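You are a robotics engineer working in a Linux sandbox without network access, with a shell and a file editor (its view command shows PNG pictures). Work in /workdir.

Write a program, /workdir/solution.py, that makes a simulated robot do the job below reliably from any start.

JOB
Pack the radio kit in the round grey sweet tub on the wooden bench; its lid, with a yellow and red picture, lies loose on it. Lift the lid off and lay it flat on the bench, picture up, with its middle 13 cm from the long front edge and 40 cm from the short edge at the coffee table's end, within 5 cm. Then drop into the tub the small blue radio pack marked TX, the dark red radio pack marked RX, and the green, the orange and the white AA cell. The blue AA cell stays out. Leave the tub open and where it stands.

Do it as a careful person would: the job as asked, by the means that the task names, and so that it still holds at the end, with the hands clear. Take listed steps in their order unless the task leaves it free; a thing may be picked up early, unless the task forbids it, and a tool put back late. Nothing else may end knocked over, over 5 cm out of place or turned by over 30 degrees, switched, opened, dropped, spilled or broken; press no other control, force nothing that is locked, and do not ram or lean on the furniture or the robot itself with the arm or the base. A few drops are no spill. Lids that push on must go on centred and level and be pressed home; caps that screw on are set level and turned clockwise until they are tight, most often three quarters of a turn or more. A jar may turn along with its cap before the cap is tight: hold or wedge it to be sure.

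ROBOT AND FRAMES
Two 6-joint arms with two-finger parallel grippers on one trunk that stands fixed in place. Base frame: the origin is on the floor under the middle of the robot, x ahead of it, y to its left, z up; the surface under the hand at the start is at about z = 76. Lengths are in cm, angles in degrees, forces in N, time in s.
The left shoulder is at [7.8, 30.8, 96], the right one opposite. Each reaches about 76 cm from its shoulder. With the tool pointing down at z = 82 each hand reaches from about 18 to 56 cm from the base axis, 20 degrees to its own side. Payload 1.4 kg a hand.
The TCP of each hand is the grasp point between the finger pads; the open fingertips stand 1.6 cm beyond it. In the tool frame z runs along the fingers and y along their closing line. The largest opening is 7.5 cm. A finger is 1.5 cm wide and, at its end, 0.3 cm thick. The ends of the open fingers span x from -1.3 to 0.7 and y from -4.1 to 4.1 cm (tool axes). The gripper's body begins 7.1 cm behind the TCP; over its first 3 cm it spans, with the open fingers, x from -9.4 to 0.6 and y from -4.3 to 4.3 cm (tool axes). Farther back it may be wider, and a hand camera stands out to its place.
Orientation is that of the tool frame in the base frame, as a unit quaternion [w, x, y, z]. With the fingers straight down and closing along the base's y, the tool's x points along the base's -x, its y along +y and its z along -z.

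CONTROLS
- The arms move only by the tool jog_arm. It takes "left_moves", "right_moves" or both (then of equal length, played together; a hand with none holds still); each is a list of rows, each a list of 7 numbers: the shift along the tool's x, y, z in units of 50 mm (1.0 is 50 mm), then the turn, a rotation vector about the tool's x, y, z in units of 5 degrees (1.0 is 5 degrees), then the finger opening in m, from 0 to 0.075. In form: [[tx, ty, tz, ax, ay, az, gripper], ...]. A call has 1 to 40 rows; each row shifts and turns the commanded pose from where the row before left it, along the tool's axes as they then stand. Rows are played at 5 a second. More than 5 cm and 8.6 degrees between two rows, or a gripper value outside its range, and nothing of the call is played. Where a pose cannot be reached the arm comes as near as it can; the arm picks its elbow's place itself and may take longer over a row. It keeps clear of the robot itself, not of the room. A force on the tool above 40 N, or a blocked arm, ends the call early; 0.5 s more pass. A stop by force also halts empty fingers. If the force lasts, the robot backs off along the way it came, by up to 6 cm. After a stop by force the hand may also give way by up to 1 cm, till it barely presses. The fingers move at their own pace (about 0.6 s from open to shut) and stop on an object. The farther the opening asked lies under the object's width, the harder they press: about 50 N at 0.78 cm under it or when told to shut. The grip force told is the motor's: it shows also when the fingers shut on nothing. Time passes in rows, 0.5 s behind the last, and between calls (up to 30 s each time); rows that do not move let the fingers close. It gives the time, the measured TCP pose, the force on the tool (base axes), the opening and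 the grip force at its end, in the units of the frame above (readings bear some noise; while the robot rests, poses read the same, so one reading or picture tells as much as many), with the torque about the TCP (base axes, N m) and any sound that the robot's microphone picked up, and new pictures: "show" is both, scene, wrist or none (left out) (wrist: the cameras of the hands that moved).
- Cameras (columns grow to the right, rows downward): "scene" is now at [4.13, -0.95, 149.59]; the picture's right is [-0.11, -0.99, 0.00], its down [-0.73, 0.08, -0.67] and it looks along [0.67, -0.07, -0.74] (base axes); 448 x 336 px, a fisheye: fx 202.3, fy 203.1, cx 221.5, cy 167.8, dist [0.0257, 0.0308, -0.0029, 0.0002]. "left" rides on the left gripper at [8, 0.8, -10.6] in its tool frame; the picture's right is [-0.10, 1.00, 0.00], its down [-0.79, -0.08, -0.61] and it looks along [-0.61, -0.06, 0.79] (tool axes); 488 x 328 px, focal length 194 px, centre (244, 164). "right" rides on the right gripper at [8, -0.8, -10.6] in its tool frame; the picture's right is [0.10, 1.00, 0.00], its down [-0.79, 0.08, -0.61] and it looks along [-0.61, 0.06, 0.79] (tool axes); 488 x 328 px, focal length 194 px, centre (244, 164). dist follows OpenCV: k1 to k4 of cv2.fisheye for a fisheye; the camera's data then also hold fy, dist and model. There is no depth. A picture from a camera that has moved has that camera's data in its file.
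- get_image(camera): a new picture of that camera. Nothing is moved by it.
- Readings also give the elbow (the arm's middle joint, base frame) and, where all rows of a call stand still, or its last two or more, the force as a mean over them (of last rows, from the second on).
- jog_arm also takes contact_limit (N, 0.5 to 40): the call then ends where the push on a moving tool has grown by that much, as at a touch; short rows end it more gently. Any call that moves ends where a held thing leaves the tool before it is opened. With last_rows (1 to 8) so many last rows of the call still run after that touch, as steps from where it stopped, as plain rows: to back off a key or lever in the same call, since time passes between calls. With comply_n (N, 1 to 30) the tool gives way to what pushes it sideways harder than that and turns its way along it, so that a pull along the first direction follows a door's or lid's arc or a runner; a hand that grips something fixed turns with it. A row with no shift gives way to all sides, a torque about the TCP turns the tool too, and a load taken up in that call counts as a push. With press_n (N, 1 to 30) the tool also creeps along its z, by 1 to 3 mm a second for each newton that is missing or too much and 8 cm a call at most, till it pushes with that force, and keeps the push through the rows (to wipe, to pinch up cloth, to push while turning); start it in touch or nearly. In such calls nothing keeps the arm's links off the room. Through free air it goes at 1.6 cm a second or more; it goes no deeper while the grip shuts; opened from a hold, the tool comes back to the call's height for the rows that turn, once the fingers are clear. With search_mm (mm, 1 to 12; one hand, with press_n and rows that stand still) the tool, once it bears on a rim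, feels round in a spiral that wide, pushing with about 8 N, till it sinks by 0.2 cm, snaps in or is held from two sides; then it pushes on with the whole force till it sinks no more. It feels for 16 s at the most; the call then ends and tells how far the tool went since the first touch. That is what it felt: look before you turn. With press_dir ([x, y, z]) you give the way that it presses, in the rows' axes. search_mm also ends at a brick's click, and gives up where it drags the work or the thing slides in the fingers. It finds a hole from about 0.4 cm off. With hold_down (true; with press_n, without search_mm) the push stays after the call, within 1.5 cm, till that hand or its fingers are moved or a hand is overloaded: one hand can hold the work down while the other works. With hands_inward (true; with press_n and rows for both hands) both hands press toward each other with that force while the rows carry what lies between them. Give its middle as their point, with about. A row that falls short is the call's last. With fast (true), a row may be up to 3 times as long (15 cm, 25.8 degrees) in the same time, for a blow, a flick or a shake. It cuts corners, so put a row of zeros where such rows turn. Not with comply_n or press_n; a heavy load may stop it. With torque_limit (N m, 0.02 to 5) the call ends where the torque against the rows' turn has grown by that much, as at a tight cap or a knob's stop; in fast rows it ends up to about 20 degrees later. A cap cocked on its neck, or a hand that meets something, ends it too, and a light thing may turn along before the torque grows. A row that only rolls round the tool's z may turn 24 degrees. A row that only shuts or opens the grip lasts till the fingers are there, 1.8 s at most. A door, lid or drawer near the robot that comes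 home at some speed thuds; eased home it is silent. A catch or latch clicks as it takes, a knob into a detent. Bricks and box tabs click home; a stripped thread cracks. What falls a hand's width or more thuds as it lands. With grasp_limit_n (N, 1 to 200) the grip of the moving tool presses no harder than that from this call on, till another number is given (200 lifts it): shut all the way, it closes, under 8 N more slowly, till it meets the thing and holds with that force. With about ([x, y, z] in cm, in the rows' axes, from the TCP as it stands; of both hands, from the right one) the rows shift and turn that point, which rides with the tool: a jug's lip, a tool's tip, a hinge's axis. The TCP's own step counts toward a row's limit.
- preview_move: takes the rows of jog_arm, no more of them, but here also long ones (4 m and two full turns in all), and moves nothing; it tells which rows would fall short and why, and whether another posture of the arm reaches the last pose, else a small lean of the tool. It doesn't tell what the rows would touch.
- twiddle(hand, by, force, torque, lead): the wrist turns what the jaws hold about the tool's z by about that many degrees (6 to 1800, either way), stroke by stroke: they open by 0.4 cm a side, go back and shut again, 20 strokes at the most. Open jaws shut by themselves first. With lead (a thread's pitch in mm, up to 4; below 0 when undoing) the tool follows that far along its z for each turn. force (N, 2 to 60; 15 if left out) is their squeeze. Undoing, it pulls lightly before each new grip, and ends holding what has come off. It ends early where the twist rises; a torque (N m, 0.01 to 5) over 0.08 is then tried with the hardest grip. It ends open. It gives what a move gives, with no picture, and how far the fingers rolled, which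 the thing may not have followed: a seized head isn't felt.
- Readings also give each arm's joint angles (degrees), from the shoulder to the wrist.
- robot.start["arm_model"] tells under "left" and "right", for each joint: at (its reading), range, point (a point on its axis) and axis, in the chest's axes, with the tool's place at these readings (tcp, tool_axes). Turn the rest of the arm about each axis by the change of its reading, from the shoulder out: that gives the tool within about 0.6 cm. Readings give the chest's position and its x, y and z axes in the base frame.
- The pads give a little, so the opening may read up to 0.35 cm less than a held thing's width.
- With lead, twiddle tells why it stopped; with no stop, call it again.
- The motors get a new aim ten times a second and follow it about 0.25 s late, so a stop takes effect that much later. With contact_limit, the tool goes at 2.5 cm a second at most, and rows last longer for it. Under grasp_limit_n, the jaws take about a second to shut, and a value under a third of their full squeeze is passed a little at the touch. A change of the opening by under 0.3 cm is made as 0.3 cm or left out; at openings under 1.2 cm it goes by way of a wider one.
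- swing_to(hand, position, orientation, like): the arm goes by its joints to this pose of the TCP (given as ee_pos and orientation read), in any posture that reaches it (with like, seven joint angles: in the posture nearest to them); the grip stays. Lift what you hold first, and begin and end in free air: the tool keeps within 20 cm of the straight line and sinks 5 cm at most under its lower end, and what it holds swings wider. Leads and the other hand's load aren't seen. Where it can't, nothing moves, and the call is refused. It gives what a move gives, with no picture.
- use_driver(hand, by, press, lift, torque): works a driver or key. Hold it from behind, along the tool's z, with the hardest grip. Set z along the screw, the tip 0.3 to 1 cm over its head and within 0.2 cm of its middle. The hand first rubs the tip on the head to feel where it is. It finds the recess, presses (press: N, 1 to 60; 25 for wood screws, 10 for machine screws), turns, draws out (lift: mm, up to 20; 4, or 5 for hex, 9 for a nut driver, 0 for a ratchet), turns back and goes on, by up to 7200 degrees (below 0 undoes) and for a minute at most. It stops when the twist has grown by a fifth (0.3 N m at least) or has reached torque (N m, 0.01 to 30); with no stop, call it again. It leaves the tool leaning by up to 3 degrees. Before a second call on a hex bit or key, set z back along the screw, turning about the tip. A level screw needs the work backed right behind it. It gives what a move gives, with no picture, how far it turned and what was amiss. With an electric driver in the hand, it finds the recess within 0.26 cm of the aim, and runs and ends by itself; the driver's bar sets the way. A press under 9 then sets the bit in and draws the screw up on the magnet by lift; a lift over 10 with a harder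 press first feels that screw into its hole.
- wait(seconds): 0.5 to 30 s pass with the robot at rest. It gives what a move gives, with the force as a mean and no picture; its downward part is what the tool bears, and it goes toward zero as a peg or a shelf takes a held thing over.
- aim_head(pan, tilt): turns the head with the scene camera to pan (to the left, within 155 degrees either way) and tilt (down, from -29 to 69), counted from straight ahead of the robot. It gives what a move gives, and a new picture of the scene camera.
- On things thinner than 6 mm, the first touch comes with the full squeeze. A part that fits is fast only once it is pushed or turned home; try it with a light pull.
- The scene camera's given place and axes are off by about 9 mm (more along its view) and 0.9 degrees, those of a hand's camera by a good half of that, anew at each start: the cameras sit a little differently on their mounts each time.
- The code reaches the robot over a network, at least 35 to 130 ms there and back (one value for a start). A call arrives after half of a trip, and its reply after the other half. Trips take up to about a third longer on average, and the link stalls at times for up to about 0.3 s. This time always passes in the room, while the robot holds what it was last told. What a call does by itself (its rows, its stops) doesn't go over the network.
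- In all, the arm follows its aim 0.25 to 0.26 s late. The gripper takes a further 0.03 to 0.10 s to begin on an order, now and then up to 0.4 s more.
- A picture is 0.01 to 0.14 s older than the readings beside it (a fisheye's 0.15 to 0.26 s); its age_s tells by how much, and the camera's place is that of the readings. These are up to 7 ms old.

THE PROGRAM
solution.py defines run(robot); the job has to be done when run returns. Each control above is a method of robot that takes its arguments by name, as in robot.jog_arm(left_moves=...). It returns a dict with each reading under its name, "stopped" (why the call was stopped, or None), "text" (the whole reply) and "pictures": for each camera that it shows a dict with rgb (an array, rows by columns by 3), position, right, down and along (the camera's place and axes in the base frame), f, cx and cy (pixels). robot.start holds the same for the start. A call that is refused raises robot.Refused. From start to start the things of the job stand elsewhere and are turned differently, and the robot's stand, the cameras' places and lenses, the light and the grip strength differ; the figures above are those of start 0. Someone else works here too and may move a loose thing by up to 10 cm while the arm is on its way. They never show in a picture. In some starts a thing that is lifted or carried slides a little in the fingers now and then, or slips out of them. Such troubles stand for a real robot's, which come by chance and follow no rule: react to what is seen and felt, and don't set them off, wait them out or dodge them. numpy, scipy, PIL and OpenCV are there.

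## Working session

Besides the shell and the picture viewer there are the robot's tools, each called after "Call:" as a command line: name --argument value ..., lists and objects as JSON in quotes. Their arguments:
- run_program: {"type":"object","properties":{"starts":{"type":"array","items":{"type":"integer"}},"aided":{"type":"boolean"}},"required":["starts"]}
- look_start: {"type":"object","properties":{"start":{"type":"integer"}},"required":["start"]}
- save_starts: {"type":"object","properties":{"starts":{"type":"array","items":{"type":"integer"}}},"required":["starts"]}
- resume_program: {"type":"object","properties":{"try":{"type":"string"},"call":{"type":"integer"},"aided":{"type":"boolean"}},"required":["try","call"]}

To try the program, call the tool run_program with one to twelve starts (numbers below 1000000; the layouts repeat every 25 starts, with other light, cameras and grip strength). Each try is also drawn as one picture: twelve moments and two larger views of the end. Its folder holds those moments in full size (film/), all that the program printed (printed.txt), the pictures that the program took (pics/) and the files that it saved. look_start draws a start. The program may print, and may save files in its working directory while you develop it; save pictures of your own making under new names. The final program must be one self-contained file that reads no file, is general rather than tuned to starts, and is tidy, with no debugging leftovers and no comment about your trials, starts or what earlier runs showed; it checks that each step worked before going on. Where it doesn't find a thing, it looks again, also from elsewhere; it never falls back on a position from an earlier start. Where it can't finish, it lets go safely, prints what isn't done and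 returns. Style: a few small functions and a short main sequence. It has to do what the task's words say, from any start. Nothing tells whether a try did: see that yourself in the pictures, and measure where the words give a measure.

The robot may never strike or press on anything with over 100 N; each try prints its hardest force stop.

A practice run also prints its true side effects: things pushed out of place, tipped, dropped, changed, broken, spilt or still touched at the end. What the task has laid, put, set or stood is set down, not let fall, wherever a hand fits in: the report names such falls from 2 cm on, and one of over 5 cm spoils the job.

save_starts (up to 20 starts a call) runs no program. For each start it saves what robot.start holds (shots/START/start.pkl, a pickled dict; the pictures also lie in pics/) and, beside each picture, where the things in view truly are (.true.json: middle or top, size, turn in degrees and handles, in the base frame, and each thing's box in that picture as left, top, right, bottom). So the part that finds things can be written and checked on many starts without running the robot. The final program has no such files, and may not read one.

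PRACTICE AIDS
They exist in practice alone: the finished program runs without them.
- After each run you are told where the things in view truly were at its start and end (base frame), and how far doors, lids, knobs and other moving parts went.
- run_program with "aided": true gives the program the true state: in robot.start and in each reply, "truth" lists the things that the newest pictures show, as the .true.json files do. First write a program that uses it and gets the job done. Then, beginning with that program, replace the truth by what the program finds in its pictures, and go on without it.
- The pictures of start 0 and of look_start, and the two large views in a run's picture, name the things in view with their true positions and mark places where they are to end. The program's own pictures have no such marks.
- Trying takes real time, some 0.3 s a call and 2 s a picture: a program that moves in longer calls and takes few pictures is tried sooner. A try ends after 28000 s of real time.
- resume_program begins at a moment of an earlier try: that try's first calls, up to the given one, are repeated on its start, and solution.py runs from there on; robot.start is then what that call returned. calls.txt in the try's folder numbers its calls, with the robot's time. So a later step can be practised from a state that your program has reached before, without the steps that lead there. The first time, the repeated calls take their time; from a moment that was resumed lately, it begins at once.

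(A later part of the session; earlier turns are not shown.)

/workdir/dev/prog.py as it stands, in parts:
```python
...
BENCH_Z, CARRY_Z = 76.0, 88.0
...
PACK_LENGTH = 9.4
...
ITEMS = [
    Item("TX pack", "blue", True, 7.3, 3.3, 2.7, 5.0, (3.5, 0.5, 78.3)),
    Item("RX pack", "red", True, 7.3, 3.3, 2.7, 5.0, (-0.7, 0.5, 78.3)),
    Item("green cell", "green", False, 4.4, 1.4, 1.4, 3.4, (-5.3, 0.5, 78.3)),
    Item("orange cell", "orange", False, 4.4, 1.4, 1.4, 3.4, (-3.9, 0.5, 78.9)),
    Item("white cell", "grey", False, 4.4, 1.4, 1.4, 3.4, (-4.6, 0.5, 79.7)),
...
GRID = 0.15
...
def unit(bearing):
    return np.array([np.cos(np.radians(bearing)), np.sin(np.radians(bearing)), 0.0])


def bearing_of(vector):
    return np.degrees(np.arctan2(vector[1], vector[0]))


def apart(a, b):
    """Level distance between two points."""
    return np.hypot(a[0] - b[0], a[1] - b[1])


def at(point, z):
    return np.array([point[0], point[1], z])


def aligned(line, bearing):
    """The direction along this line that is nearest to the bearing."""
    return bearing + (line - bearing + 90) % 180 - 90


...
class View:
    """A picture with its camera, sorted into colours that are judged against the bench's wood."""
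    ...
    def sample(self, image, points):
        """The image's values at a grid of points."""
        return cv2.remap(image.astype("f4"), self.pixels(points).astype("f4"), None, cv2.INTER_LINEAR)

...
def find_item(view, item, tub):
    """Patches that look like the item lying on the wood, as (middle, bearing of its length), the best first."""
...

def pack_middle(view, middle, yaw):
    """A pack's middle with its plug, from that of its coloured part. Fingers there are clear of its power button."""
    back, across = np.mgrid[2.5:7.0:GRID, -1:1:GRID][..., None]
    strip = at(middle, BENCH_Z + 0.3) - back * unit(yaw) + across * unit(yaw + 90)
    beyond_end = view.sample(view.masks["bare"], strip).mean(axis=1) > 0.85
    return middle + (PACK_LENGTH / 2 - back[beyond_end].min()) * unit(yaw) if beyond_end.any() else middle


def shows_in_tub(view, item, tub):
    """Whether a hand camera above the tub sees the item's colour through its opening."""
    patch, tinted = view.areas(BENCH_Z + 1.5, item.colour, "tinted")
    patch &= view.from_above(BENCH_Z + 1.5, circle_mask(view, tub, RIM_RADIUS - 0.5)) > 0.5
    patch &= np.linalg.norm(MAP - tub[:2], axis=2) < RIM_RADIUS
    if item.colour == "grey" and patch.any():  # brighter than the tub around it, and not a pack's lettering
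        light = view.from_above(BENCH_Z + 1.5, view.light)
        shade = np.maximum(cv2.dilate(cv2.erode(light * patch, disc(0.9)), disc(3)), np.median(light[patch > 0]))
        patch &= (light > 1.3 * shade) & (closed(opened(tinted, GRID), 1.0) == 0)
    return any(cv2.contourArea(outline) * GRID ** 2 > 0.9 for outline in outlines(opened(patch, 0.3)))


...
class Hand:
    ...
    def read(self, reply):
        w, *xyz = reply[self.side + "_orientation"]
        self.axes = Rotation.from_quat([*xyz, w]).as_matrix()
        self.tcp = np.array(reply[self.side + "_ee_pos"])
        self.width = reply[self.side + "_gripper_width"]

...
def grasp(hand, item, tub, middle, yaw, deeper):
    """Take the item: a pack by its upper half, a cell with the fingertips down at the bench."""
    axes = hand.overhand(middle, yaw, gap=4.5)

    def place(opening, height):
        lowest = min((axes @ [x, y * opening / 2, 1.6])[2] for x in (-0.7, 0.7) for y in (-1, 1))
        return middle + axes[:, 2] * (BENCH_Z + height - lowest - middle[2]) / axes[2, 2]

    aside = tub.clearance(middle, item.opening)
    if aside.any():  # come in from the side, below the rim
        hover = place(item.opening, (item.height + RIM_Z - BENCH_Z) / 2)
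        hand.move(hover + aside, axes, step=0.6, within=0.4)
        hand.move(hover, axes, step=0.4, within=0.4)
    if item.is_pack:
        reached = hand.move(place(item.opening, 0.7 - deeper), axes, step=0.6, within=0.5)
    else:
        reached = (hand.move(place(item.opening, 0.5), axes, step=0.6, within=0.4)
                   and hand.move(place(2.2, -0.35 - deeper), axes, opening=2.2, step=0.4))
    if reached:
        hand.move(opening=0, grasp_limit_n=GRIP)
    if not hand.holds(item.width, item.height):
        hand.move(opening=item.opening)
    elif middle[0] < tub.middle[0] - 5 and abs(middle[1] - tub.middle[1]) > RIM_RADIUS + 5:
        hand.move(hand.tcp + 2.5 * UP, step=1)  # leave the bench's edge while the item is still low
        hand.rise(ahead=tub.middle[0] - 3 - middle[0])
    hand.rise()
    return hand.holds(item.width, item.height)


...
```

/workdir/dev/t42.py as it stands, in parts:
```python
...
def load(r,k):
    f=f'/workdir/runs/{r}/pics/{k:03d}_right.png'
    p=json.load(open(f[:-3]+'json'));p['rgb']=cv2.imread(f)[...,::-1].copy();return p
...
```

View /tmp/m4.png

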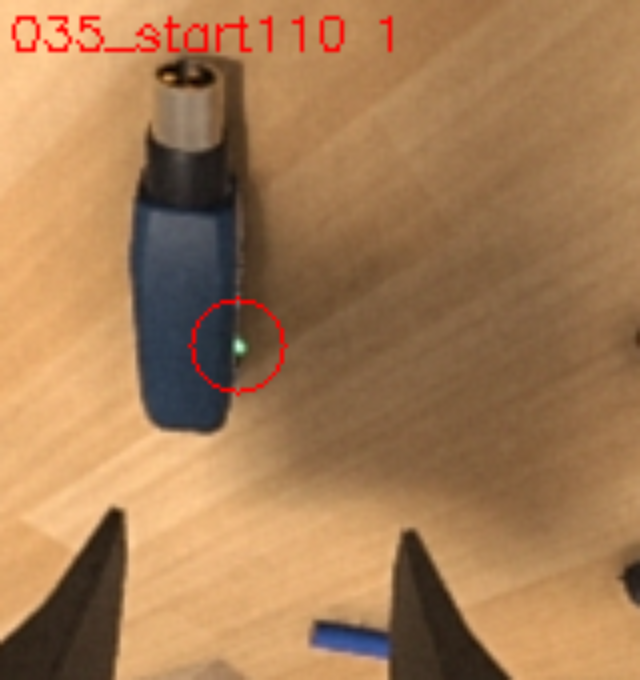

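```bash
cd /workdir/dev && cat shim.py inj_side.py; sed -n 35,112p ../runs/035_start110/trace.txt | cut -c1-220; ls ../runs/035_start110/ ../runs/035_start110/pics
```

```text
# ======== development shim (not part of the final program)
import pickle as _pk, sys as _sys, time as _time
np.set_printoptions(precision=2, suppress=True, linewidth=220, legacy='1.25')
_LOG, _T, _OUT, _N = [], {}, [], [0]
def _p(*a): _OUT.append(f'{_N[0]:3d} ' + ' '.join(str(x) for x in a))
class _Robot:
    def __init__(s, r): s.r, s.start, s.Refused = r, r.start, r.Refused; s.note(r.start)
    def note(s, r):
        for t in r.get('truth', []): _T[t['name']] = t
    def __getattr__(s, n):
        def f(**k):
            r = getattr(s.r, n)(**k); _N[0] += 1; s.note(r); s.last = r
            x = [(k, r[k]) for k in r if 'sound' in k or 'hear' in k or 'reach' in k or 'short' in k]
            if r.get('stopped') or x: _p('   !!', r.get('stopped') or '', x or '')
            return r
        return f
def _wrap(name, show):
    f = globals()[name]
    def g(*a, **k):
        r = f(*a, **k); _p(name, show(r, *a, **k)); return r
    globals()[name] = g
_NAMES = dict(zip([i.name for i in ITEMS], ['radio transmitter', 'radio receiver', 'green AA cell', 'orange AA cell', 'white AA cell']))
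def _tr(n):
    t = _T.get(_NAMES.get(n, n)); return f"| true {t['centre']} {(t['yaw'] + 180) % 180 - 90:.0f} t{t['tilt']}" if t else ''
def _inhand(s):
    t = _T.get(_NAMES.get(_CUR[0], 'sweet tub lid'))
    return f"held {((t['centre'] - s.tcp) @ s.axes).round(1)} t{t['tilt']}" if t and s.opening == 0 and s.width > 0.2 else ''
_mv = Hand.move
def _move(s, tcp=None, axes=None, opening=None, step=3.0, within=None, **o):
    t = s.tcp if tcp is None else np.array(tcp, float); n = _N[0]; ok = _mv(s, tcp, axes, opening, step, within, **o); r = s.robot.last
    _p('  mv', _sys._getframe(1).f_code.co_name, 'x%d' % (_N[0] - n), s.tcp, 'err', s.tcp - t, 'w', s.width, 'F', r[s.side + '_ft_force'], '' if ok else 'FAIL', _inhand(s)); return ok
Hand.move = _move
_lk = Hand.look
def _look(s):
    pic = {**s.picture(), "position": s.tcp + s.axes @ s.lens}
    _LOG.append((_N[0], _sys._getframe(1).f_code.co_name, _CUR[0], pic, s.tcp, s.axes, dict(_T))); return View(pic)
Hand.look = _look
_CUR = ['']
_pack = pack
def pack(hand, item, *a, **k):
    _CUR[0] = item.name; _p('=====', item.name); r = _pack(hand, item, *a, **k); _p('packed', r, _tr(item.name)); return r
_wrap('find_lens', lambda r, *a: r)
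_wrap('overview', lambda r, *a: f"corner {r[0].corner} goal {r[0].lid_goal} lid {r[1]} tub {r[2]} {_tr('sweet tub lid')} {_tr('sweet tub')}")
_wrap('fit_lid', lambda r, *a: f"{r} {_tr('sweet tub lid')}")
_wrap('fit_rim', lambda r, *a: f"{r} {_tr('sweet tub')}")
_wrap('pack_middle', lambda r, v, m, y: f"shift {apart(r, m):.1f}")
_wrap('find_item', lambda r, v, i, *a: f"{[(p[0][:2], round(aligned(p[1], 0))) for p in r]} {_tr(i.name)}".replace('array', ''))
_wrap('shows_in_tub', lambda r, v, i, t: f"{r} {_tr(i.name)}")
_wrap('grasp', lambda r, h, i, *a, **k: f"{r} {_tr(i.name)}")
_wrap('put_in', lambda r, h, i, *a: r)
_wrap('lift_lid', lambda r, *a: r)
_run = run
def run(robot):
    try: _run(_Robot(robot))
    finally:
        _pk.dump(_LOG, open('log.pkl', 'wb')); open('trace.txt', 'w').write('\n'.join(_OUT) + '\n')

# ======== development: lay each pack on its side twice
_ARM = {}
_grasp2 = grasp
def grasp(hand, item, tub, middle, yaw, deeper):
    ok = _grasp2(hand, item, tub, middle, yaw, deeper=0.0 if item.is_pack else deeper)
    if item.is_pack and ok:
        hand.picture(); b = _T.get(_NAMES[item.name] + ' power button'); _p('   !! held w', hand.width, 'button', b and b['now'])
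        n = _ARM[item.name] = _ARM.get(item.name, 0) + 1
        if n <= 2:
            g = np.random.default_rng(int(abs(sum(hand.tcp)) * 1000))
            spot = np.array([tub.middle[0] - g.uniform(2, 6), tub.middle[1] - g.uniform(19, 22) - (item.name[0] == 'T') * 26, 0])
            yaw = hand.bearing(spot) + g.uniform(-20, 20)
            roll = g.choice([-1, 1]) * 78 if hand.width > 3.0 else 0
            if item.name[0] == 'R' and n == 1 and roll: roll = 78
            if item.name[0] == 'R' and n == 2: spot, yaw, roll = at(tub.middle + [6.0, -11.3, 0], 0), 18, 0
            axes = turn(unit(yaw), roll) @ downward(yaw, 20)
            if roll: hand.move(at(spot, 88), downward(yaw, 20)); hand.move(at(spot, 84), axes, step=1.5); hand.move(at(spot, 79.3), axes, step=0.6)
            else: hand.move(at(spot, 88), hand.overhand(at(spot, 85), yaw)); hand.move(at(spot, 78.8), hand.overhand(at(spot, 78.8), yaw), step=0.8, within=.5)
            hand.move(opening=4.6 if roll else 4); _p('   !! INJECT laid down, roll', roll)
            hand.move(hand.tcp - 5 * hand.axes[:, 2], step=0.7); hand.rise(); hand.move(at(hand.tcp, 90), downward(yaw, 20))
            return False
    return ok
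ITEMS[2:] = []
 35   mv close_in x1 [ 28.75 -16.89  89.34] err [ 0.25 -0.05  0.34] w 4.94 F [4.6, 1.1, 0.9]  
 36 find_item [(([ 31.63, -15.76]), 3)] | true [31.5, -17.0, 77.3] 0 t90
 37   mv close_in x1 [ 29.7  -15.84  84.86] err [0.13 0.01 0.3 ] w 4.94 F [0.6, -0.4, 1.7]  
 38 find_item [(([ 31.68, -15.72]), 5)] | true [31.5, -17.0, 77.3] 0 t90
 39   mv close_in x1 [ 30.39 -15.75  82.  ] err [0.04 0.08 0.04] w 4.94 F [0.1, 1.1, 2.2]  
 40 find_item [(([ 31.75, -15.94]), 3)] | true [31.5, -17.0, 77.3] 0 t90
 40 pack_middle shift 0.3
 41   mv grasp x1 [ 31.6  -15.92  78.29] err [-0.08  0.03 -0.14] w 4.94 F [-1.9, 0.8, 1.8]  
 42   mv grasp x1 [ 31.63 -15.99  78.25] err [ 0.03 -0.07 -0.04] w 3.27 F [-1.2, 0.8, 2.5]  held [ 0.4 -0.9  0.8] t90
 43   mv grasp x1 [ 31.07 -16.32  80.02] err [-0.56 -0.33 -0.73] w 3.27 F [0.1, 0.1, -2.0]  held [ 0.5 -0.9  0.8] t89
 44    !! stopped in row 7 (right hand): the held thing left the tool; the commanded pose is now the measured one 
 45   mv rise x2 [ 38.91 -16.24  88.35] err [0.16 0.08 0.35] w 0.0 F [0.3, 1.5, 1.2]  
 45 grasp False | true [27.2, -16.0, 77.6] 81 t90
 46   mv locate x1 [ 43.81 -30.09  93.82] err [-0.19 -0.09 -0.18] w 0.0 F [-10.5, 2.0, -2.9]  
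 47 find_item [] | true [27.2, -16.0, 77.6] 81 t90
 48   mv locate x1 [ 41.95 -12.1   94.21] err [-0.05 -0.1   0.21] w 0.0 F [-6.7, -3.4, -1.5]  
 49 find_item [] | true [27.2, -16.0, 77.6] 81 t90
 50   mv locate x1 [ 32.26 -43.94  94.89] err [ 0.26  0.06 -0.11] w 0.0 F [-3.2, 0.8, -1.5]  
 51 find_item [] | true [27.2, -16.0, 77.6] 81 t90
 52   mv locate x1 [29.97 -6.07 94.36] err [-0.03 -0.07  0.36] w 0.0 F [-3.8, -4.6, -1.8]  
 53 find_item [(([ 29.55, -14.44]), -9)] | true [27.2, -16.0, 77.6] 81 t90
 54   mv close_in x1 [ 27.01 -13.89  88.74] err [ 0.06  0.12 -0.32] w 4.97 F [2.8, 2.4, 0.5]  
 55 find_item [(([ 30.  , -15.24]), -11)] | true [27.2, -16.0, 77.6] 81 t90
 56   mv close_in x1 [ 28.59 -14.84  85.18] err [0.18 0.08 0.51] w 4.97 F [0.2, -0.2, 2.2]  
 57 find_item [(([ 29.84, -15.41]), -9)] | true [27.2, -16.0, 77.6] 81 t90
 58   mv close_in x1 [ 28.94 -15.37  82.04] err [ 0.07 -0.12 -0.01] w 4.97 F [-1.0, 0.1, 1.1]  
 59 find_item [(([ 29.88, -15.48]), -9)] | true [27.2, -16.0, 77.6] 81 t90
 59 pack_middle shift 0.0
 60   mv grasp x1 [ 29.61 -15.36  78.32] err [-0.05  0.08 -0.09] w 4.97 F [-2.1, 0.2, 3.0]  
 61    !!  [('heard', 'click')]
 61   mv grasp x1 [ 29.59 -15.38  78.3 ] err [-0.02 -0.02 -0.02] w 2.7 F [-1.5, 0.4, 2.4]  held [ 2.3 -0.9  0.1] t90
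 62   mv grasp x1 [ 29.13 -15.66  80.13] err [-0.46 -0.28 -0.67] w 2.7 F [0.2, 1.0, -2.1]  held [ 2.3 -0.9  0.2] t91
 63   mv rise x1 [ 39.04 -15.54  88.5 ] err [0.1  0.12 0.5 ] w 2.7 F [-3.7, -1.2, 0.0]  held [ 2.5 -0.5  0.2] t90
 63 grasp True | true [36.6, -15.7, 87.8] -60 t90
 64    !! held w 2.7 button -0.0
 65   mv grasp x1 [ 39.28 -44.6   87.84] err [ 0.11  0.04 -0.16] w 2.7 F [-4.2, 2.4, -0.7]  held [3.  0.8 0.1] t83
 67   mv grasp x2 [ 39.54 -44.82  78.99] err [ 0.37 -0.18  0.19] w 2.67 F [4.5, -0.3, 3.6]  held [3.1 0.9 0.1] t81
 68   mv grasp x1 [ 39.12 -44.63  78.6 ] err [-0.42  0.19 -0.39] w 3.97 F [0.7, -0.1, 1.1]  
 68    !! INJECT laid down, roll 0
 69   mv grasp x1 [ 37.67 -43.66  82.83] err [-0.15 -0.17 -0.46] w 3.97 F [4.3, -1.9, -0.5]  
 70   mv rise x1 [ 37.34 -43.46  87.75] err [-0.33  0.2  -0.25] w 3.97 F [0.8, -0.4, -2.2]  
 71   mv grasp x1 [ 37.29 -43.44  90.07] err [-0.05  0.02  0.07] w 3.97 F [-1.8, -0.1, -1.8]  
 72   mv locate x1 [38.59  7.72 95.86] err [ 0.59 -0.28  0.86] w 0.0 F [-5.0, -6.4, -3.2]  
 73 find_item [] | true [38.0, -42.5, 77.6] 0 t90
 74   mv locate x1 [ 33.26 -23.72  96.66] err [ 0.26  0.28 -0.34] w 0.0 F [5.8, 1.6, 1.5]  
 75 find_item [(([ 41.42, -43.43]), -43)] | true [38.0, -42.5, 77.6] 0 t90
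 76   mv close_in x1 [ 38.55 -40.58  89.15] err [0.13 0.06 0.52] w 5.0 F [2.5, -0.2, 1.2]  
 77 find_item [(([ 40.54, -45.83]), -45)] | true [38.0, -42.5, 77.6] 0 t90
 78   mv close_in x1 [ 38.7  -44.19  84.41] err [-0.01 -0.16  0.01] w 5.0 F [-0.4, 0.1, 1.4]  
 79 find_item [(([ 40.23, -45.7 ]), -42)] | true [38.0, -42.5, 77.6] 0 t90
 80   mv close_in x1 [ 38.98 -44.54  81.79] err [-0.04  0.06 -0.07] w 5.0 F [0.9, 0.7, 1.3]  
 81 find_item [(([ 40.44, -45.83]), -42)] | true [38.0, -42.5, 77.6] 0 t90
 81 pack_middle shift 2.2
 82   mv grasp x1 [ 38.45 -44.27  78.47] err [-0.09 -0.15  0.03] w 5.0 F [3.6, -0.5, 0.6]  
 83   mv grasp x1 [ 38.32 -44.19  78.35] err [-0.13  0.08 -0.12] w 2.67 F [-1.1, 1.1, 1.9]  held [1.6 0.8 0.2] t90
 84   mv rise x1 [ 37.95 -44.    86.94] err [-0.37  0.19 -1.06] w 2.67 F [0.6, 0.9, -1.7]  held [1.6 0.8 0.3] t91
 84 grasp True | true [37.4, -42.5, 86.2] 66 t91
 85    !! held w 2.67 button -0.0
 86   mv grasp x1 [ 37.7  -45.64  88.44] err [ 0.3  -0.1   0.44] w 2.67 F [5.2, -0.9, -0.6]  held [1.4 0.9 0.5] t89
 88   mv grasp x2 [ 37.25 -45.47  78.66] err [-0.15  0.07 -0.14] w 2.67 F [-1.4, 1.2, 0.4]  held [1.4 1.  0.3] t90
 89   mv grasp x1 [ 37.25 -45.42  78.68] err [0.   0.05 0.02] w 3.97 F [-2.2, 1.6, -0.2]  
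 89    !! INJECT laid down, roll 0
 90   mv grasp x1 [ 36.01 -44.8   82.89] err [ 0.27 -0.15 -0.5 ] w 3.97 F [2.8, -1.5, -2.8]  
 91   mv rise x1 [ 35.58 -44.58  87.67] err [-0.43  0.22 -0.33] w 3.97 F [0.5, 0.7, -2.7]  
 92   mv grasp x1 [ 35.61 -44.54  90.11] err [0.03 0.04 0.11] w 3.97 F [-1.3, 1.2, -2.1]  
 93   mv locate x1 [ 43.97 -30.36  94.76] err [-0.03 -0.36  0.76] w 0.0 F [-8.0, -0.1, -2.5]  
 94 find_item [(([ 39.51, -45.22]), -34)] | true [36.7, -43.9, 77.6] 15 t90
 95   mv close_in x1 [ 36.34 -42.68  88.22] err [ 0.25  0.26 -0.41] w 4.94 F [2.6, -1.0, 0.3]  
 96 find_item [(([ 39.62, -46.8 ]), -30)] | true [36.7, -43.9, 77.6] 15 t90
 98   mv close_in x2 [ 37.37 -45.57  84.45] err [-0.02 -0.04  0.05] w 4.94 F [-0.9, 0.5, 2.4]  
 99 find_item [(([ 39.58, -46.71]), -29)] | true [36.7, -43.9, 77.6] 15 t90
100   mv close_in x1 [ 38.03 -45.86  81.7 ] err [-0.11  0.05 -0.16] w 4.94 F [-1.3, 1.3, 1.5]  
101 find_item [(([ 39.61, -46.66]), -29)] | true [36.7, -43.9, 77.6] 15 t90
101 pack_middle shift 2.1
102   mv grasp x1 [ 37.52 -45.52  78.51] err [ 0.13 -0.11  0.07] w 4.94 F [0.1, 0.4, 2.7]  
103   mv grasp x1 [ 37.37 -45.38  78.34] err [-0.15  0.14 -0.17] w 2.67 F [-1.2, 1.3, 1.8]  held [1.4 0.9 0.2] t90
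104   mv rise x1 [ 36.85 -45.04  87.02] err [-0.52  0.34 -0.98] w 2.67 F [-0.6, 0.3, -3.8]  held [1.4 0.9 0.3] t92
104 grasp True | true [36.2, -43.7, 86.3] 45 t92
../runs/035_start110/:
calls.txt
film
film.png
log.pkl
pics
printed.txt
solution.py
trace.txt

../runs/035_start110/pics:
000_left.json
000_left.png
000_right.json
000_right.png
000_scene.json
000_scene.png
004_right.json
004_right.png
005_scene.json
005_scene.png
009_right.json
009_right.png
011_right.json
011_right.png
037_scene.json
037_scene.png
041_right.json
041_right.png
043_right.json
043_right.png
045_right.json
045_right.png
048_right.json
048_right.png
050_right.json
050_right.png
059_right.json
059_right.png
061_right.json
061_right.png
064_right.json
064_right.png
066_right.json
066_right.png
069_right.json
069_right.png
071_right.json
071_right.png
073_right.json
073_right.png
080_right.json
080_right.png
091_right.json
091_right.png
094_right.json
094_right.png
096_right.json
096_right.png
098_right.json
098_right.png
100_right.json
100_right.png
105_right.json
105_right.png
116_right.json
116_right.png
118_right.json
118_right.png
121_right.json
121_right.png
123_right.json
123_right.png
128_right.json
128_right.png
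131_right.json
131_right.png
140_right.json
140_right.png
142_right.json
142_right.png
145_right.json
145_right.png
149_right.json
149_right.png
151_right.json
151_right.png
157_right.json
157_right.png
171_right.json
171_right.png
174_right.json
174_right.png
176_right.json
176_right.png
179_right.json
179_right.png
181_right.json
181_right.png
183_right.json
183_right.png
185_right.json
185_right.png
193_right.json
193_right.png
203_right.json
203_right.png
206_right.json
206_right.png
208_right.json
208_right.png
210_right.json
210_right.png
220_right.json
220_right.png
222_right.json
222_right.png
232_right.json
232_right.png
234_scene.json
234_scene.png
```

```bash
cd /workdir/dev && python - <<'E'
import cv2,glob,numpy as np
d='../runs/035_start110/pics/'
ims=[cv2.imread(d+f'{n:03d}_right.png') for n in (66,69,71,73)]
cv2.imwrite('/tmp/m3.png',cv2.resize(np.vstack([np.hstack(ims[:2]),np.hstack(ims[2:])]),None,fx=1.5,fy=1.5))
E
grep -c click ../runs/*/trace.txt | grep -v ':0'; grep -l click ../runs/*/calls.txt | head -30; sed -n 1,5p ../runs/035_start110/calls.txt | cut -c1-300
```

```text
../runs/018_start35/trace.txt:1
../runs/021_start76/trace.txt:1
../runs/021_start78/trace.txt:1
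../runs/035_start110/trace.txt:1
1 2.4 s jog_arm
2 5.2 s jog_arm
3 5.4 s get_image
4 7.2 s aim_head
5 12.3 s jog_arm
```

View /tmp/m3.png

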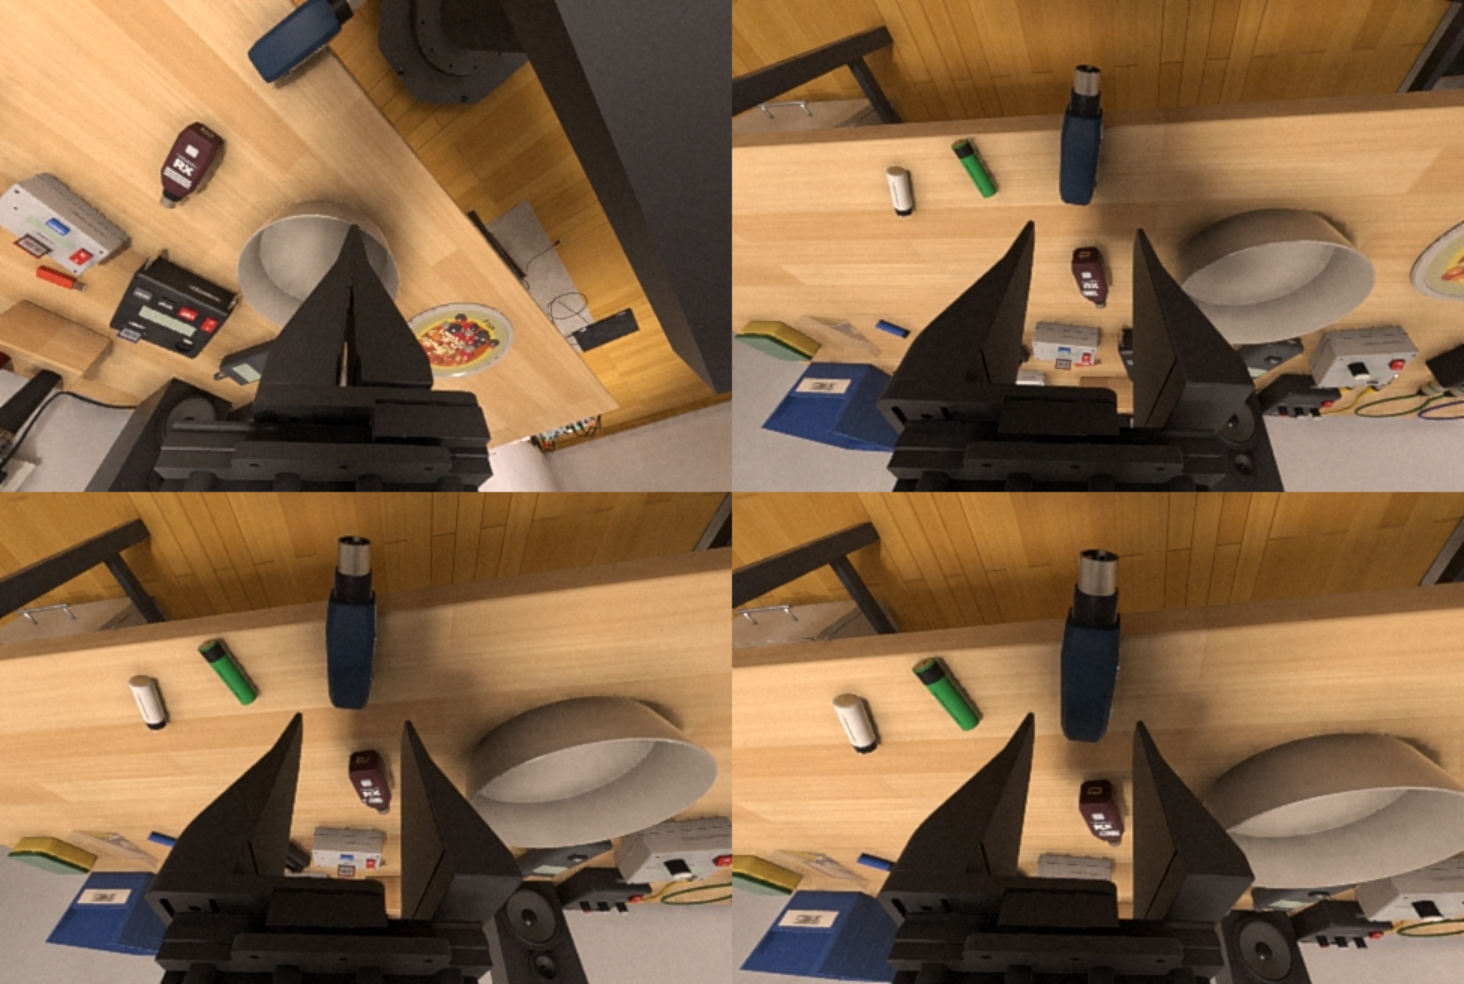

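```bash
cd /workdir/dev && cp prog.py prog_v8a.py && python - <<'E'
s=open('prog.py').read()
a=s.index('def pack_middle'); b=s.index('def shows_in_tub')
s=s[:a]+'''def pack_middle(view, middle, yaw):
    """A pack's middle with its plug, from where the wood shows past its near end or else over its far end."""
    out, across = np.mgrid[2.0:7.0:GRID, -1:1:GRID][..., None]
    for way, height in ((-unit(yaw), 0.3), (unit(yaw), 2.7)):
        strip = at(middle, BENCH_Z + height) + out * way + across * unit(yaw + 90)
        beyond_end = view.sample(view.masks["bare"], strip).mean(axis=1) > 0.85
        if beyond_end.any():
            return middle + (out[beyond_end].min() - PACK_LENGTH / 2) * way
    return middle


'''+s[b:]
s=s.replace('''"""Take the item: a pack by its upper half, a cell with the fingertips down at the bench."""''','''"""Take the item: a pack at its middle, clear of its power button, a cell with the fingertips at the bench."""''')
open('prog.py','w').write(s)
E
cat > pm2.py <<'E'
import glob,pickle,sys,numpy as np
from multiprocessing import Pool
import prog as P
from prog import *
def ends(view,middle,yaw):
    out, across = np.mgrid[2.0:7.0:GRID, -1:1:GRID][..., None];r=[]
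    for sg, height in ((-1, 0.3), (1, 2.7)):
        strip = at(middle, BENCH_Z + height) + out * sg*unit(yaw) + across * unit(yaw + 90)
        b = view.sample(view.masks["bare"], strip).mean(axis=1) > 0.85
        r.append((out[b].min()-PACK_LENGTH/2)*sg if b.any() else np.nan)
    return r
def f(d):
    try: L=pickle.load(open(d+'/log.pkl','rb'))
    except Exception as e: return []
    R=[]
    for e in L:
        if len(e)<7: continue
        n,who,cur,pic,tcp,axes,T=e
        if who!='close_in' or 'pack' not in cur or tcp[2]>83: continue
        it=[i for i in ITEMS if i.name==cur][0]; v=View(pic)
        tub=np.array(T['sweet tub']['centre']) if 'sweet tub' in T else np.array([45.,0,81])
        s=[p for p in find_item(v,it,tub) if apart(p[0],tcp+4.8*axes[:,2])<3]
        if not s: continue
        m,l=s[0]; yaw=aligned(l,bearing_of(-axes[:,0]))
        t=T.get('radio transmitter' if cur[0]=='T' else 'radio receiver')
        tr=(np.array(t['centre'])-m)@unit(yaw) if t else np.nan
        R.append((d.split('/')[-1],n,cur,*ends(v,m,yaw),tr))
    return R
if __name__=='__main__':
    R=sum(Pool(8).map(f,sorted(glob.glob('../runs/0[123]*'))),[])
    A=np.array([r[3:] for r in R]); print(len(A),'near nan',np.isnan(A[:,0]).sum(),'far nan',np.isnan(A[:,1]).sum())
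    for nm,m in (('tail near',A[:,0]>-1),('plug near',A[:,0]<=-1)):
        print(nm,m.sum(),'far-near',np.nanpercentile((A[:,1]-A[:,0])[m],[0,5,50,95,100]).round(2),'near-true',np.nanpercentile((A[:,0]-A[:,2])[m],[0,5,50,95,100]).round(2),'far-true',np.nanpercentile((A[:,1]-A[:,2])[m],[0,5,50,95,100]).round(2))
    for r in R:
        if np.isnan(r[3]) or abs(r[3]-r[4])>1.3: print(r[:3],np.round(r[3:],1))
E
nproc; time python pm2.py
```

```text
2
252 near nan 1 far nan 85
tail near 242 far-near [-3.   -2.85 -1.2   0.15  2.25] near-true [-1.16 -0.73 -0.01  0.7   4.72] far-true [-4.16 -3.6  -1.11  1.01  6.84]
plug near 9 far-near [-1.5  -1.32 -0.6   0.24  0.3 ] near-true [0.05 0.35 1.79 2.78 2.95] far-true [-1.45 -0.97  1.02  2.69  3.1 ]
('010_start27', 61, 'RX pack') [ 1.2 -1.2  1.6]
('012_start30', 69, 'RX pack') [ 0.6 -0.8  0.5]
('012_start32', 59, 'RX pack') [ 0.8 -0.6  0.8]
('012_start33', 63, 'RX pack') [ 1.1 -1.1  1.3]
('012_start34', 65, 'RX pack') [ 1.1 -0.9  1.2]
('012_start36', 61, 'RX pack') [ 1.4 -1.4  1.9]
('013_start3', 68, 'RX pack') [ 1.1 -0.6  1.6]
('013_start37', 61, 'RX pack') [ 1.1 -0.9  1.5]
('013_start41', 63, 'RX pack') [ 0.6 -0.8  0.5]
('013_start42', 62, 'RX pack') [ 0.6 -0.8  0.7]
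('013_start7', 60, 'RX pack') [ 0.6 -0.8  0.7]
('014_start43', 61, 'RX pack') [ 0.8 -0.9  1. ]
('014_start52', 59, 'RX pack') [ 1.1 -1.2  1.6]
('014_start52', 68, 'RX pack') [ 1.1 -1.4  1.5]
('014_start53', 61, 'RX pack') [ 1.1 -0.6  1.6]
('014_start57', 61, 'RX pack') [ 0.9 -0.6  0.8]
('014_start57', 158, 'RX pack') [ 0.8 -0.6  0.5]
('014_start58', 63, 'RX pack') [ 0.9 -1.1  1.2]
('014_start59', 61, 'RX pack') [ 1.1 -1.1  1.2]
('017_start32', 82, 'RX pack') [ 0.8 -0.6  0.8]
('017_start33', 53, 'TX pack') [ 0.8 -1.4  1. ]
('017_start33', 87, 'RX pack') [ 1.1 -1.1  1.4]
('017_start33', 106, 'RX pack') [ 1.1 -0.9  1.3]
('017_start33', 117, 'RX pack') [ 0.9 -0.9  1.2]
('017_start34', 87, 'RX pack') [ 1.1 -0.9  1.1]
('018_start36', 57, 'TX pack') [ 0.5 -1.1  1.4]
('018_start36', 80, 'RX pack') [ 1.2 -1.4  1.7]
('018_start36', 99, 'RX pack') [-1.  -2.6 -1.1]
('018_start37', 71, 'TX pack') [-0.9 -2.4 -1.3]
('018_start37', 92, 'RX pack') [ 1.1 -1.1  1.4]
('018_start37', 111, 'RX pack') [ 0.9 -1.2  1. ]
('018_start37', 121, 'RX pack') [ 0.9 -1.2  1. ]
('018_start37', 133, 'RX pack') [ 1.1 -1.1  1.2]
('018_start37', 145, 'RX pack') [ 0.9 -1.1  1.1]
('018_start37', 155, 'RX pack') [ 0.9 -1.1  1. ]
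('019_start61', 66, 'RX pack') [ 1.2 -1.4  1.8]
('019_start61', 87, 'RX pack') [-0.9 -2.7 -2.4]
('019_start67', 60, 'RX pack') [ 0.9 -0.6  0.9]
('019_start68', 61, 'RX pack') [ 0.8 -0.9  1.1]
('021_start77', 64, 'TX pack') [ 0.8 -1.8  1.2]
('021_start77', 84, 'TX pack') [ 0.3 -1.8  0.1]
('021_start77', 109, 'RX pack') [ 0.9 -1.5  1.5]
('021_start77', 122, 'RX pack') [ 0.9 -1.2  0.5]
('021_start77', 125, 'RX pack') [ 0.6 -1.4  0.6]
('021_start78', 63, 'TX pack') [ 0.8 -1.5  0.8]
('021_start78', 85, 'TX pack') [-0.7 -2.7 -1.6]
('021_start78', 110, 'RX pack') [ 1.1 -1.1  1.5]
('021_start78', 123, 'RX pack') [ 1.1 -1.2  1.7]
('021_start78', 141, 'RX pack') [ 1.2 -1.1  1.9]
('022_start75', 133, 'RX pack') [-0.3  1.9 -4.9]
('022_start75', 137, 'RX pack') [-0.3  1.6 -4.8]
('025_start80', 69, 'RX pack') [ 0.8 -0.6  0.9]
('025_start83', 66, 'RX pack') [ 1.1 -1.1  1.4]
('025_start84', 49, 'TX pack') [ 0.8 -0.9  1.1]
('025_start84', 71, 'RX pack') [ 1.2 -1.1  1.4]
('025_start86', 64, 'RX pack') [ 1.4 -1.5  2. ]
('025_start87', 69, 'RX pack') [ 1.2 -1.1  1.7]
('031_start111', 78, 'RX pack') [ 1.5 -1.5  2.1]
('034_start111', 61, 'TX pack') [ 0.9 -2.   1.8]
('034_start111', 95, 'TX pack') [ 0.8 -2.1  1.6]
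('034_start111', 119, 'RX pack') [ 2.  -1.1  2.6]
('034_start111', 140, 'RX pack') [ 1.2 -1.7  2.3]
('034_start111', 160, 'RX pack') [ 1.2 -1.5  2.3]
('034_start112', 60, 'TX pack') [ 1.1 -1.2  1.9]
('034_start112', 90, 'TX pack') [ 0.8 -1.5  1.2]
('034_start112', 116, 'RX pack') [ 1.1 -1.4  1.6]
('034_start112', 136, 'RX pack') [ 0.9 -1.4  1.4]
('034_start112', 155, 'RX pack') [ 1.1 -1.5  1.6]
('035_start110', 59, 'TX pack') [ nan -1.8 -2.6]
('035_start111', 61, 'TX pack') [ 0.8 -2.1  1.7]
('035_start111', 85, 'TX pack') [ 0.9 -1.8  1.8]
('035_start111', 120, 'RX pack') [ 1.4 -1.5  2.1]
('035_start111', 143, 'RX pack') [ 1.5 -1.5  2.7]
('035_start112', 71, 'TX pack') [ 0.8 -1.5  1.3]
('035_start112', 93, 'TX pack') [ 0.8 -1.5  1.5]
('035_start112', 120, 'RX pack') [ 1.2 -1.4  1.6]
real	0m16.407s
user	0m24.105s
sys	0m6.050s
```

```bash
cd /workdir/dev && cat > pm3.py <<'E'
import glob,pickle,sys,numpy as np
from prog import *
R=[]
for d in sorted(glob.glob('../runs/0[123]*')):
    try: L=pickle.load(open(d+'/log.pkl','rb'))
    except Exception as e: continue
    for e in L:
        if len(e)<7: continue
        n,who,cur,pic,tcp,axes,T=e
        if who!='close_in' or 'pack' not in cur or tcp[2]>83: continue
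        it=[i for i in ITEMS if i.name==cur][0]; v=View(pic)
        tub=np.array(T['sweet tub']['centre']) if 'sweet tub' in T else np.array([45.,0,81])
        s=[p for p in find_item(v,it,tub) if apart(p[0],tcp+4.8*axes[:,2])<3]
        if not s: continue
        m,l=s[0]; yaw=aligned(l,bearing_of(-axes[:,0]))
        t=T.get('radio transmitter' if cur[0]=='T' else 'radio receiver')
        tr=(np.array(t['centre'])-m)@unit(yaw) if t else np.nan
        R.append((d.split('/')[-1],n,it.name,it.colour,pic,m,yaw,tr))
pickle.dump(R,open('packs.pkl','wb'))
E
python pm3.py; cat > pm4.py <<'E'
import pickle
from prog import *
R=pickle.load(open('packs.pkl','rb'))
sel=[r for r in R if r[7]<-0.6]+[r for r in R if r[7]>-0.6][::17]
ims=[]
for d,n,name,col,pic,m,yaw,tr in sel[:28]:
    v=View(pic); out,ac=np.mgrid[-8.5:8.5:.075,-2.5:2.5:.075][...,None]
    g=at(m,77.35)+out*unit(yaw)+ac*unit(yaw+90)
    a=v.sample(pic['rgb'],g).astype('u1')[...,::-1].copy()
    b=(v.sample(np.dstack([v.masks['tinted'],v.masks['bare'],v.light<.25]),g)*255).astype('u1')
    y=int((tr+8.5)/.075); cv2.line(a,(0,y),(12,y),(0,0,255),2); y=int(8.5/.075); cv2.line(a,(54,y),(66,y),(255,255,255),2)
    im=np.hstack([a,b]); cv2.putText(im,d.replace('_start',' ')+' %d'%n,(2,10),0,.4,(255,255,255)); ims.append(im)
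while len(ims)%7: ims.append(ims[0]*0)
cv2.imwrite('/tmp/m3.png',cv2.resize(np.vstack([np.hstack(ims[k:k+7]) for k in range(0,len(ims),7)]),None,fx=1.6,fy=1.6))
E
python pm4.py
```

```text
(no output)
```

View /tmp/m3.png

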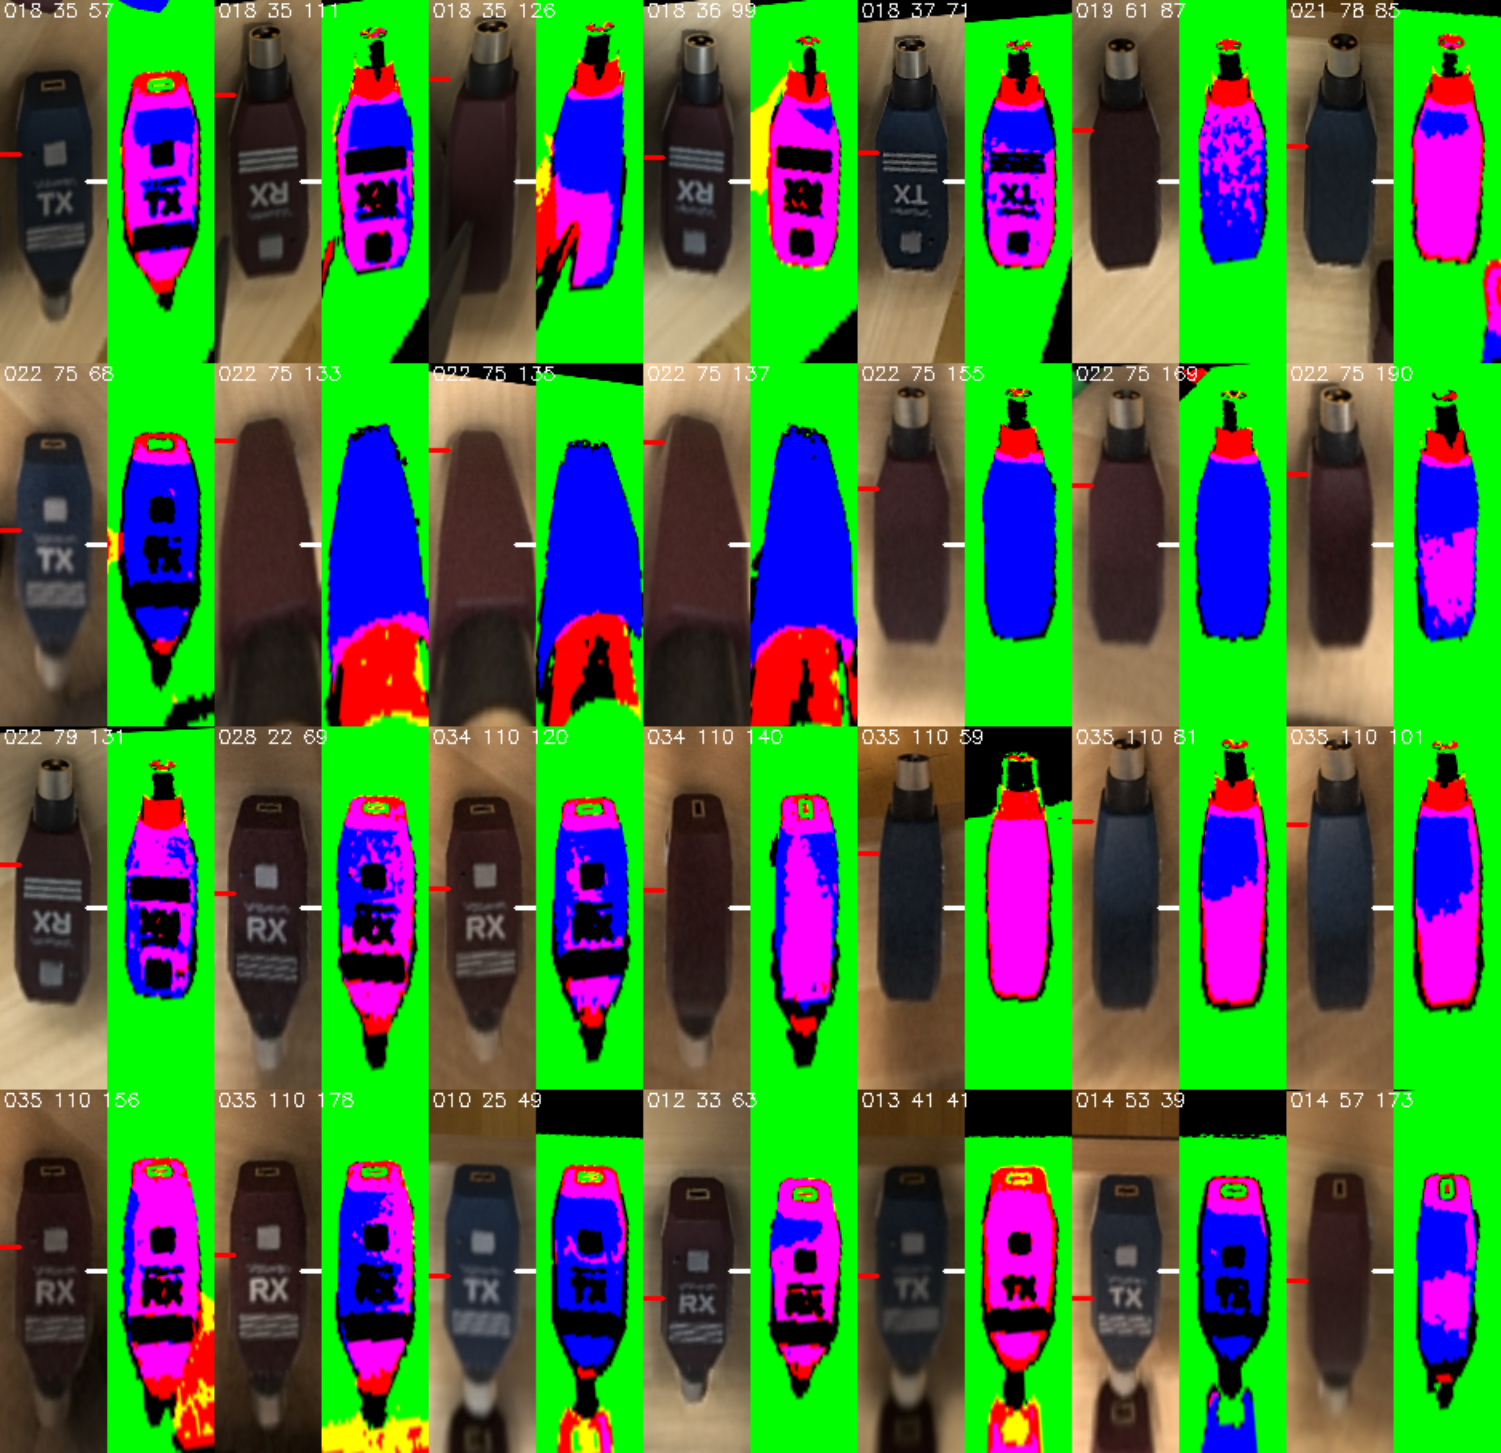

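```bash
cd /workdir/dev && cat > pm5.py <<'E'
import pickle
from prog import *
R=pickle.load(open('packs.pkl','rb'))
V=[View(r[4]) for r in R]
def ends(view,middle,yaw,thr,w,hf):
    out, across = np.mgrid[2.0:8.0:GRID, -w:w:GRID][..., None];r=[]
    for sg, height in ((-1, 0.3), (1, hf)):
        strip = at(middle, BENCH_Z + height) + out * sg*unit(yaw) + across * unit(yaw + 90)
        b = view.sample(view.masks["bare"], strip).mean(axis=1) > thr
        r.append((out[b].min()-PACK_LENGTH/2)*sg if b.any() else np.nan)
    return r
A0=np.array([ends(v,r[5],r[6],.85,1,2.7) for v,r in zip(V,R)])
for thr,w,hf in ((.85,1,2.7),(.95,1,2.7),(.95,1,2.3),(.95,.75,2.3),(.99,.75,2.3)):
    A=np.array([ends(v,r[5],r[6],thr,w,hf) for v,r in zip(V,R)])
    print(thr,w,hf,'nan',np.isnan(A).sum(0),'near change',np.nanpercentile(A[:,0]-A0[:,0],[0,1,50,99,100]).round(2))
    pn=A0[:,0]<-.5
    for nm,m in (('tail near',~pn),('plug near',pn)):
        print('   ',nm,m.sum(),'near',np.nanpercentile(A[m,0],[0,5,50,95,100]).round(2),'far-near',np.nanpercentile((A[:,1]-A[:,0])[m],[0,5,25,50,75,95,100]).round(2))
    print('   ',[(r[0],r[1],a.round(1)) for r,a in zip(R,A) if np.isnan(a[0])])
print([(r[0][:3],r[0][9:],r[1],a.round(1).tolist()) for r,a,p in zip(R,A,pn) if p])
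E
python pm5.py
```

```text
0.85 1 2.7 nan [ 1 85] near change [0. 0. 0. 0. 0.]
    tail near 240 near [-0.3   0.    0.6   1.2   1.95] far-near [-3.   -2.85 -2.1  -1.2  -0.6   0.15  2.25]
    plug near 12 near [-2.25 -2.17 -1.42 -0.83 -0.75] far-near [-1.95 -1.87 -1.5  -0.9  -0.3   0.22  0.3 ]
    [('035_start110', 59, array([ nan, -1.8]))]
0.95 1 2.7 nan [ 2 86] near change [-0.75 -0.6   0.    0.    0.  ]
    tail near 240 near [-0.45  0.    0.6   1.2   1.95] far-near [-2.85 -2.7  -1.95 -1.05 -0.56  0.22  3.  ]
    plug near 12 near [-2.85 -2.44 -1.57 -1.   -0.75] far-near [-1.95 -1.46 -0.94 -0.75 -0.3   0.49  0.9 ]
    [('017_start32', 62, array([ nan, -0.6])), ('035_start110', 59, array([ nan, -1.8]))]
0.95 1 2.3 nan [ 2 87] near change [-0.75 -0.6   0.    0.    0.  ]
    tail near 240 near [-0.45  0.    0.6   1.2   1.95] far-near [-2.25 -2.1  -1.35 -0.45  0.15  0.9   3.  ]
    plug near 12 near [-2.85 -2.44 -1.57 -1.   -0.75] far-near [-1.35 -0.94 -0.34 -0.15  0.3   1.17  1.5 ]
    [('017_start32', 62, array([ nan, -0.2])), ('035_start110', 59, array([ nan, -1.4]))]
0.95 0.75 2.3 nan [ 2 86] near change [-0.75 -0.6   0.    0.    0.  ]
    tail near 240 near [-0.45  0.    0.6   1.2   1.95] far-near [-2.25 -2.1  -1.35 -0.45  0.15  0.9   3.  ]
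    plug near 12 near [-2.85 -2.52 -1.65 -1.   -0.75] far-near [-1.35 -0.94 -0.34 -0.15  0.75  1.17  1.5 ]
    [('017_start32', 62, array([ nan, -0.2])), ('035_start110', 59, array([ nan, -1.4]))]
0.99 0.75 2.3 nan [ 2 86] near change [-1.05 -0.75  0.    0.    0.  ]
    tail near 240 near [-0.45  0.    0.6   1.2   1.95] far-near [-2.25 -1.95 -1.2  -0.3   0.3   1.27  3.15]
    plug near 12 near [-2.85 -2.52 -1.95 -1.45 -1.2 ] far-near [-0.45 -0.45 -0.19  0.6   0.75  1.24  1.65]
    [('017_start32', 62, array([ nan, -0.2])), ('035_start110', 59, array([ nan, -1.4]))]
[('018', '35', 111, [-2.2, -1.7]), ('018', '35', 126, [-1.8, -1.1]), ('018', '36', 99, [-1.8, -1.8]), ('018', '37', 71, [-1.6, -1.8]), ('019', '61', 87, [-1.6, -2.1]), ('021', '78', 85, [-1.8, -2.1]), ('022', '75', 155, [-2.2, -1.5]), ('022', '75', 169, [-2.2, -1.5]), ('022', '75', 190, [-2.1, -1.5]), ('022', '79', 131, [-1.2, -1.7]), ('035', '110', 81, [-2.8, -1.2]), ('035', '110', 101, [-2.1, -1.2])]
```

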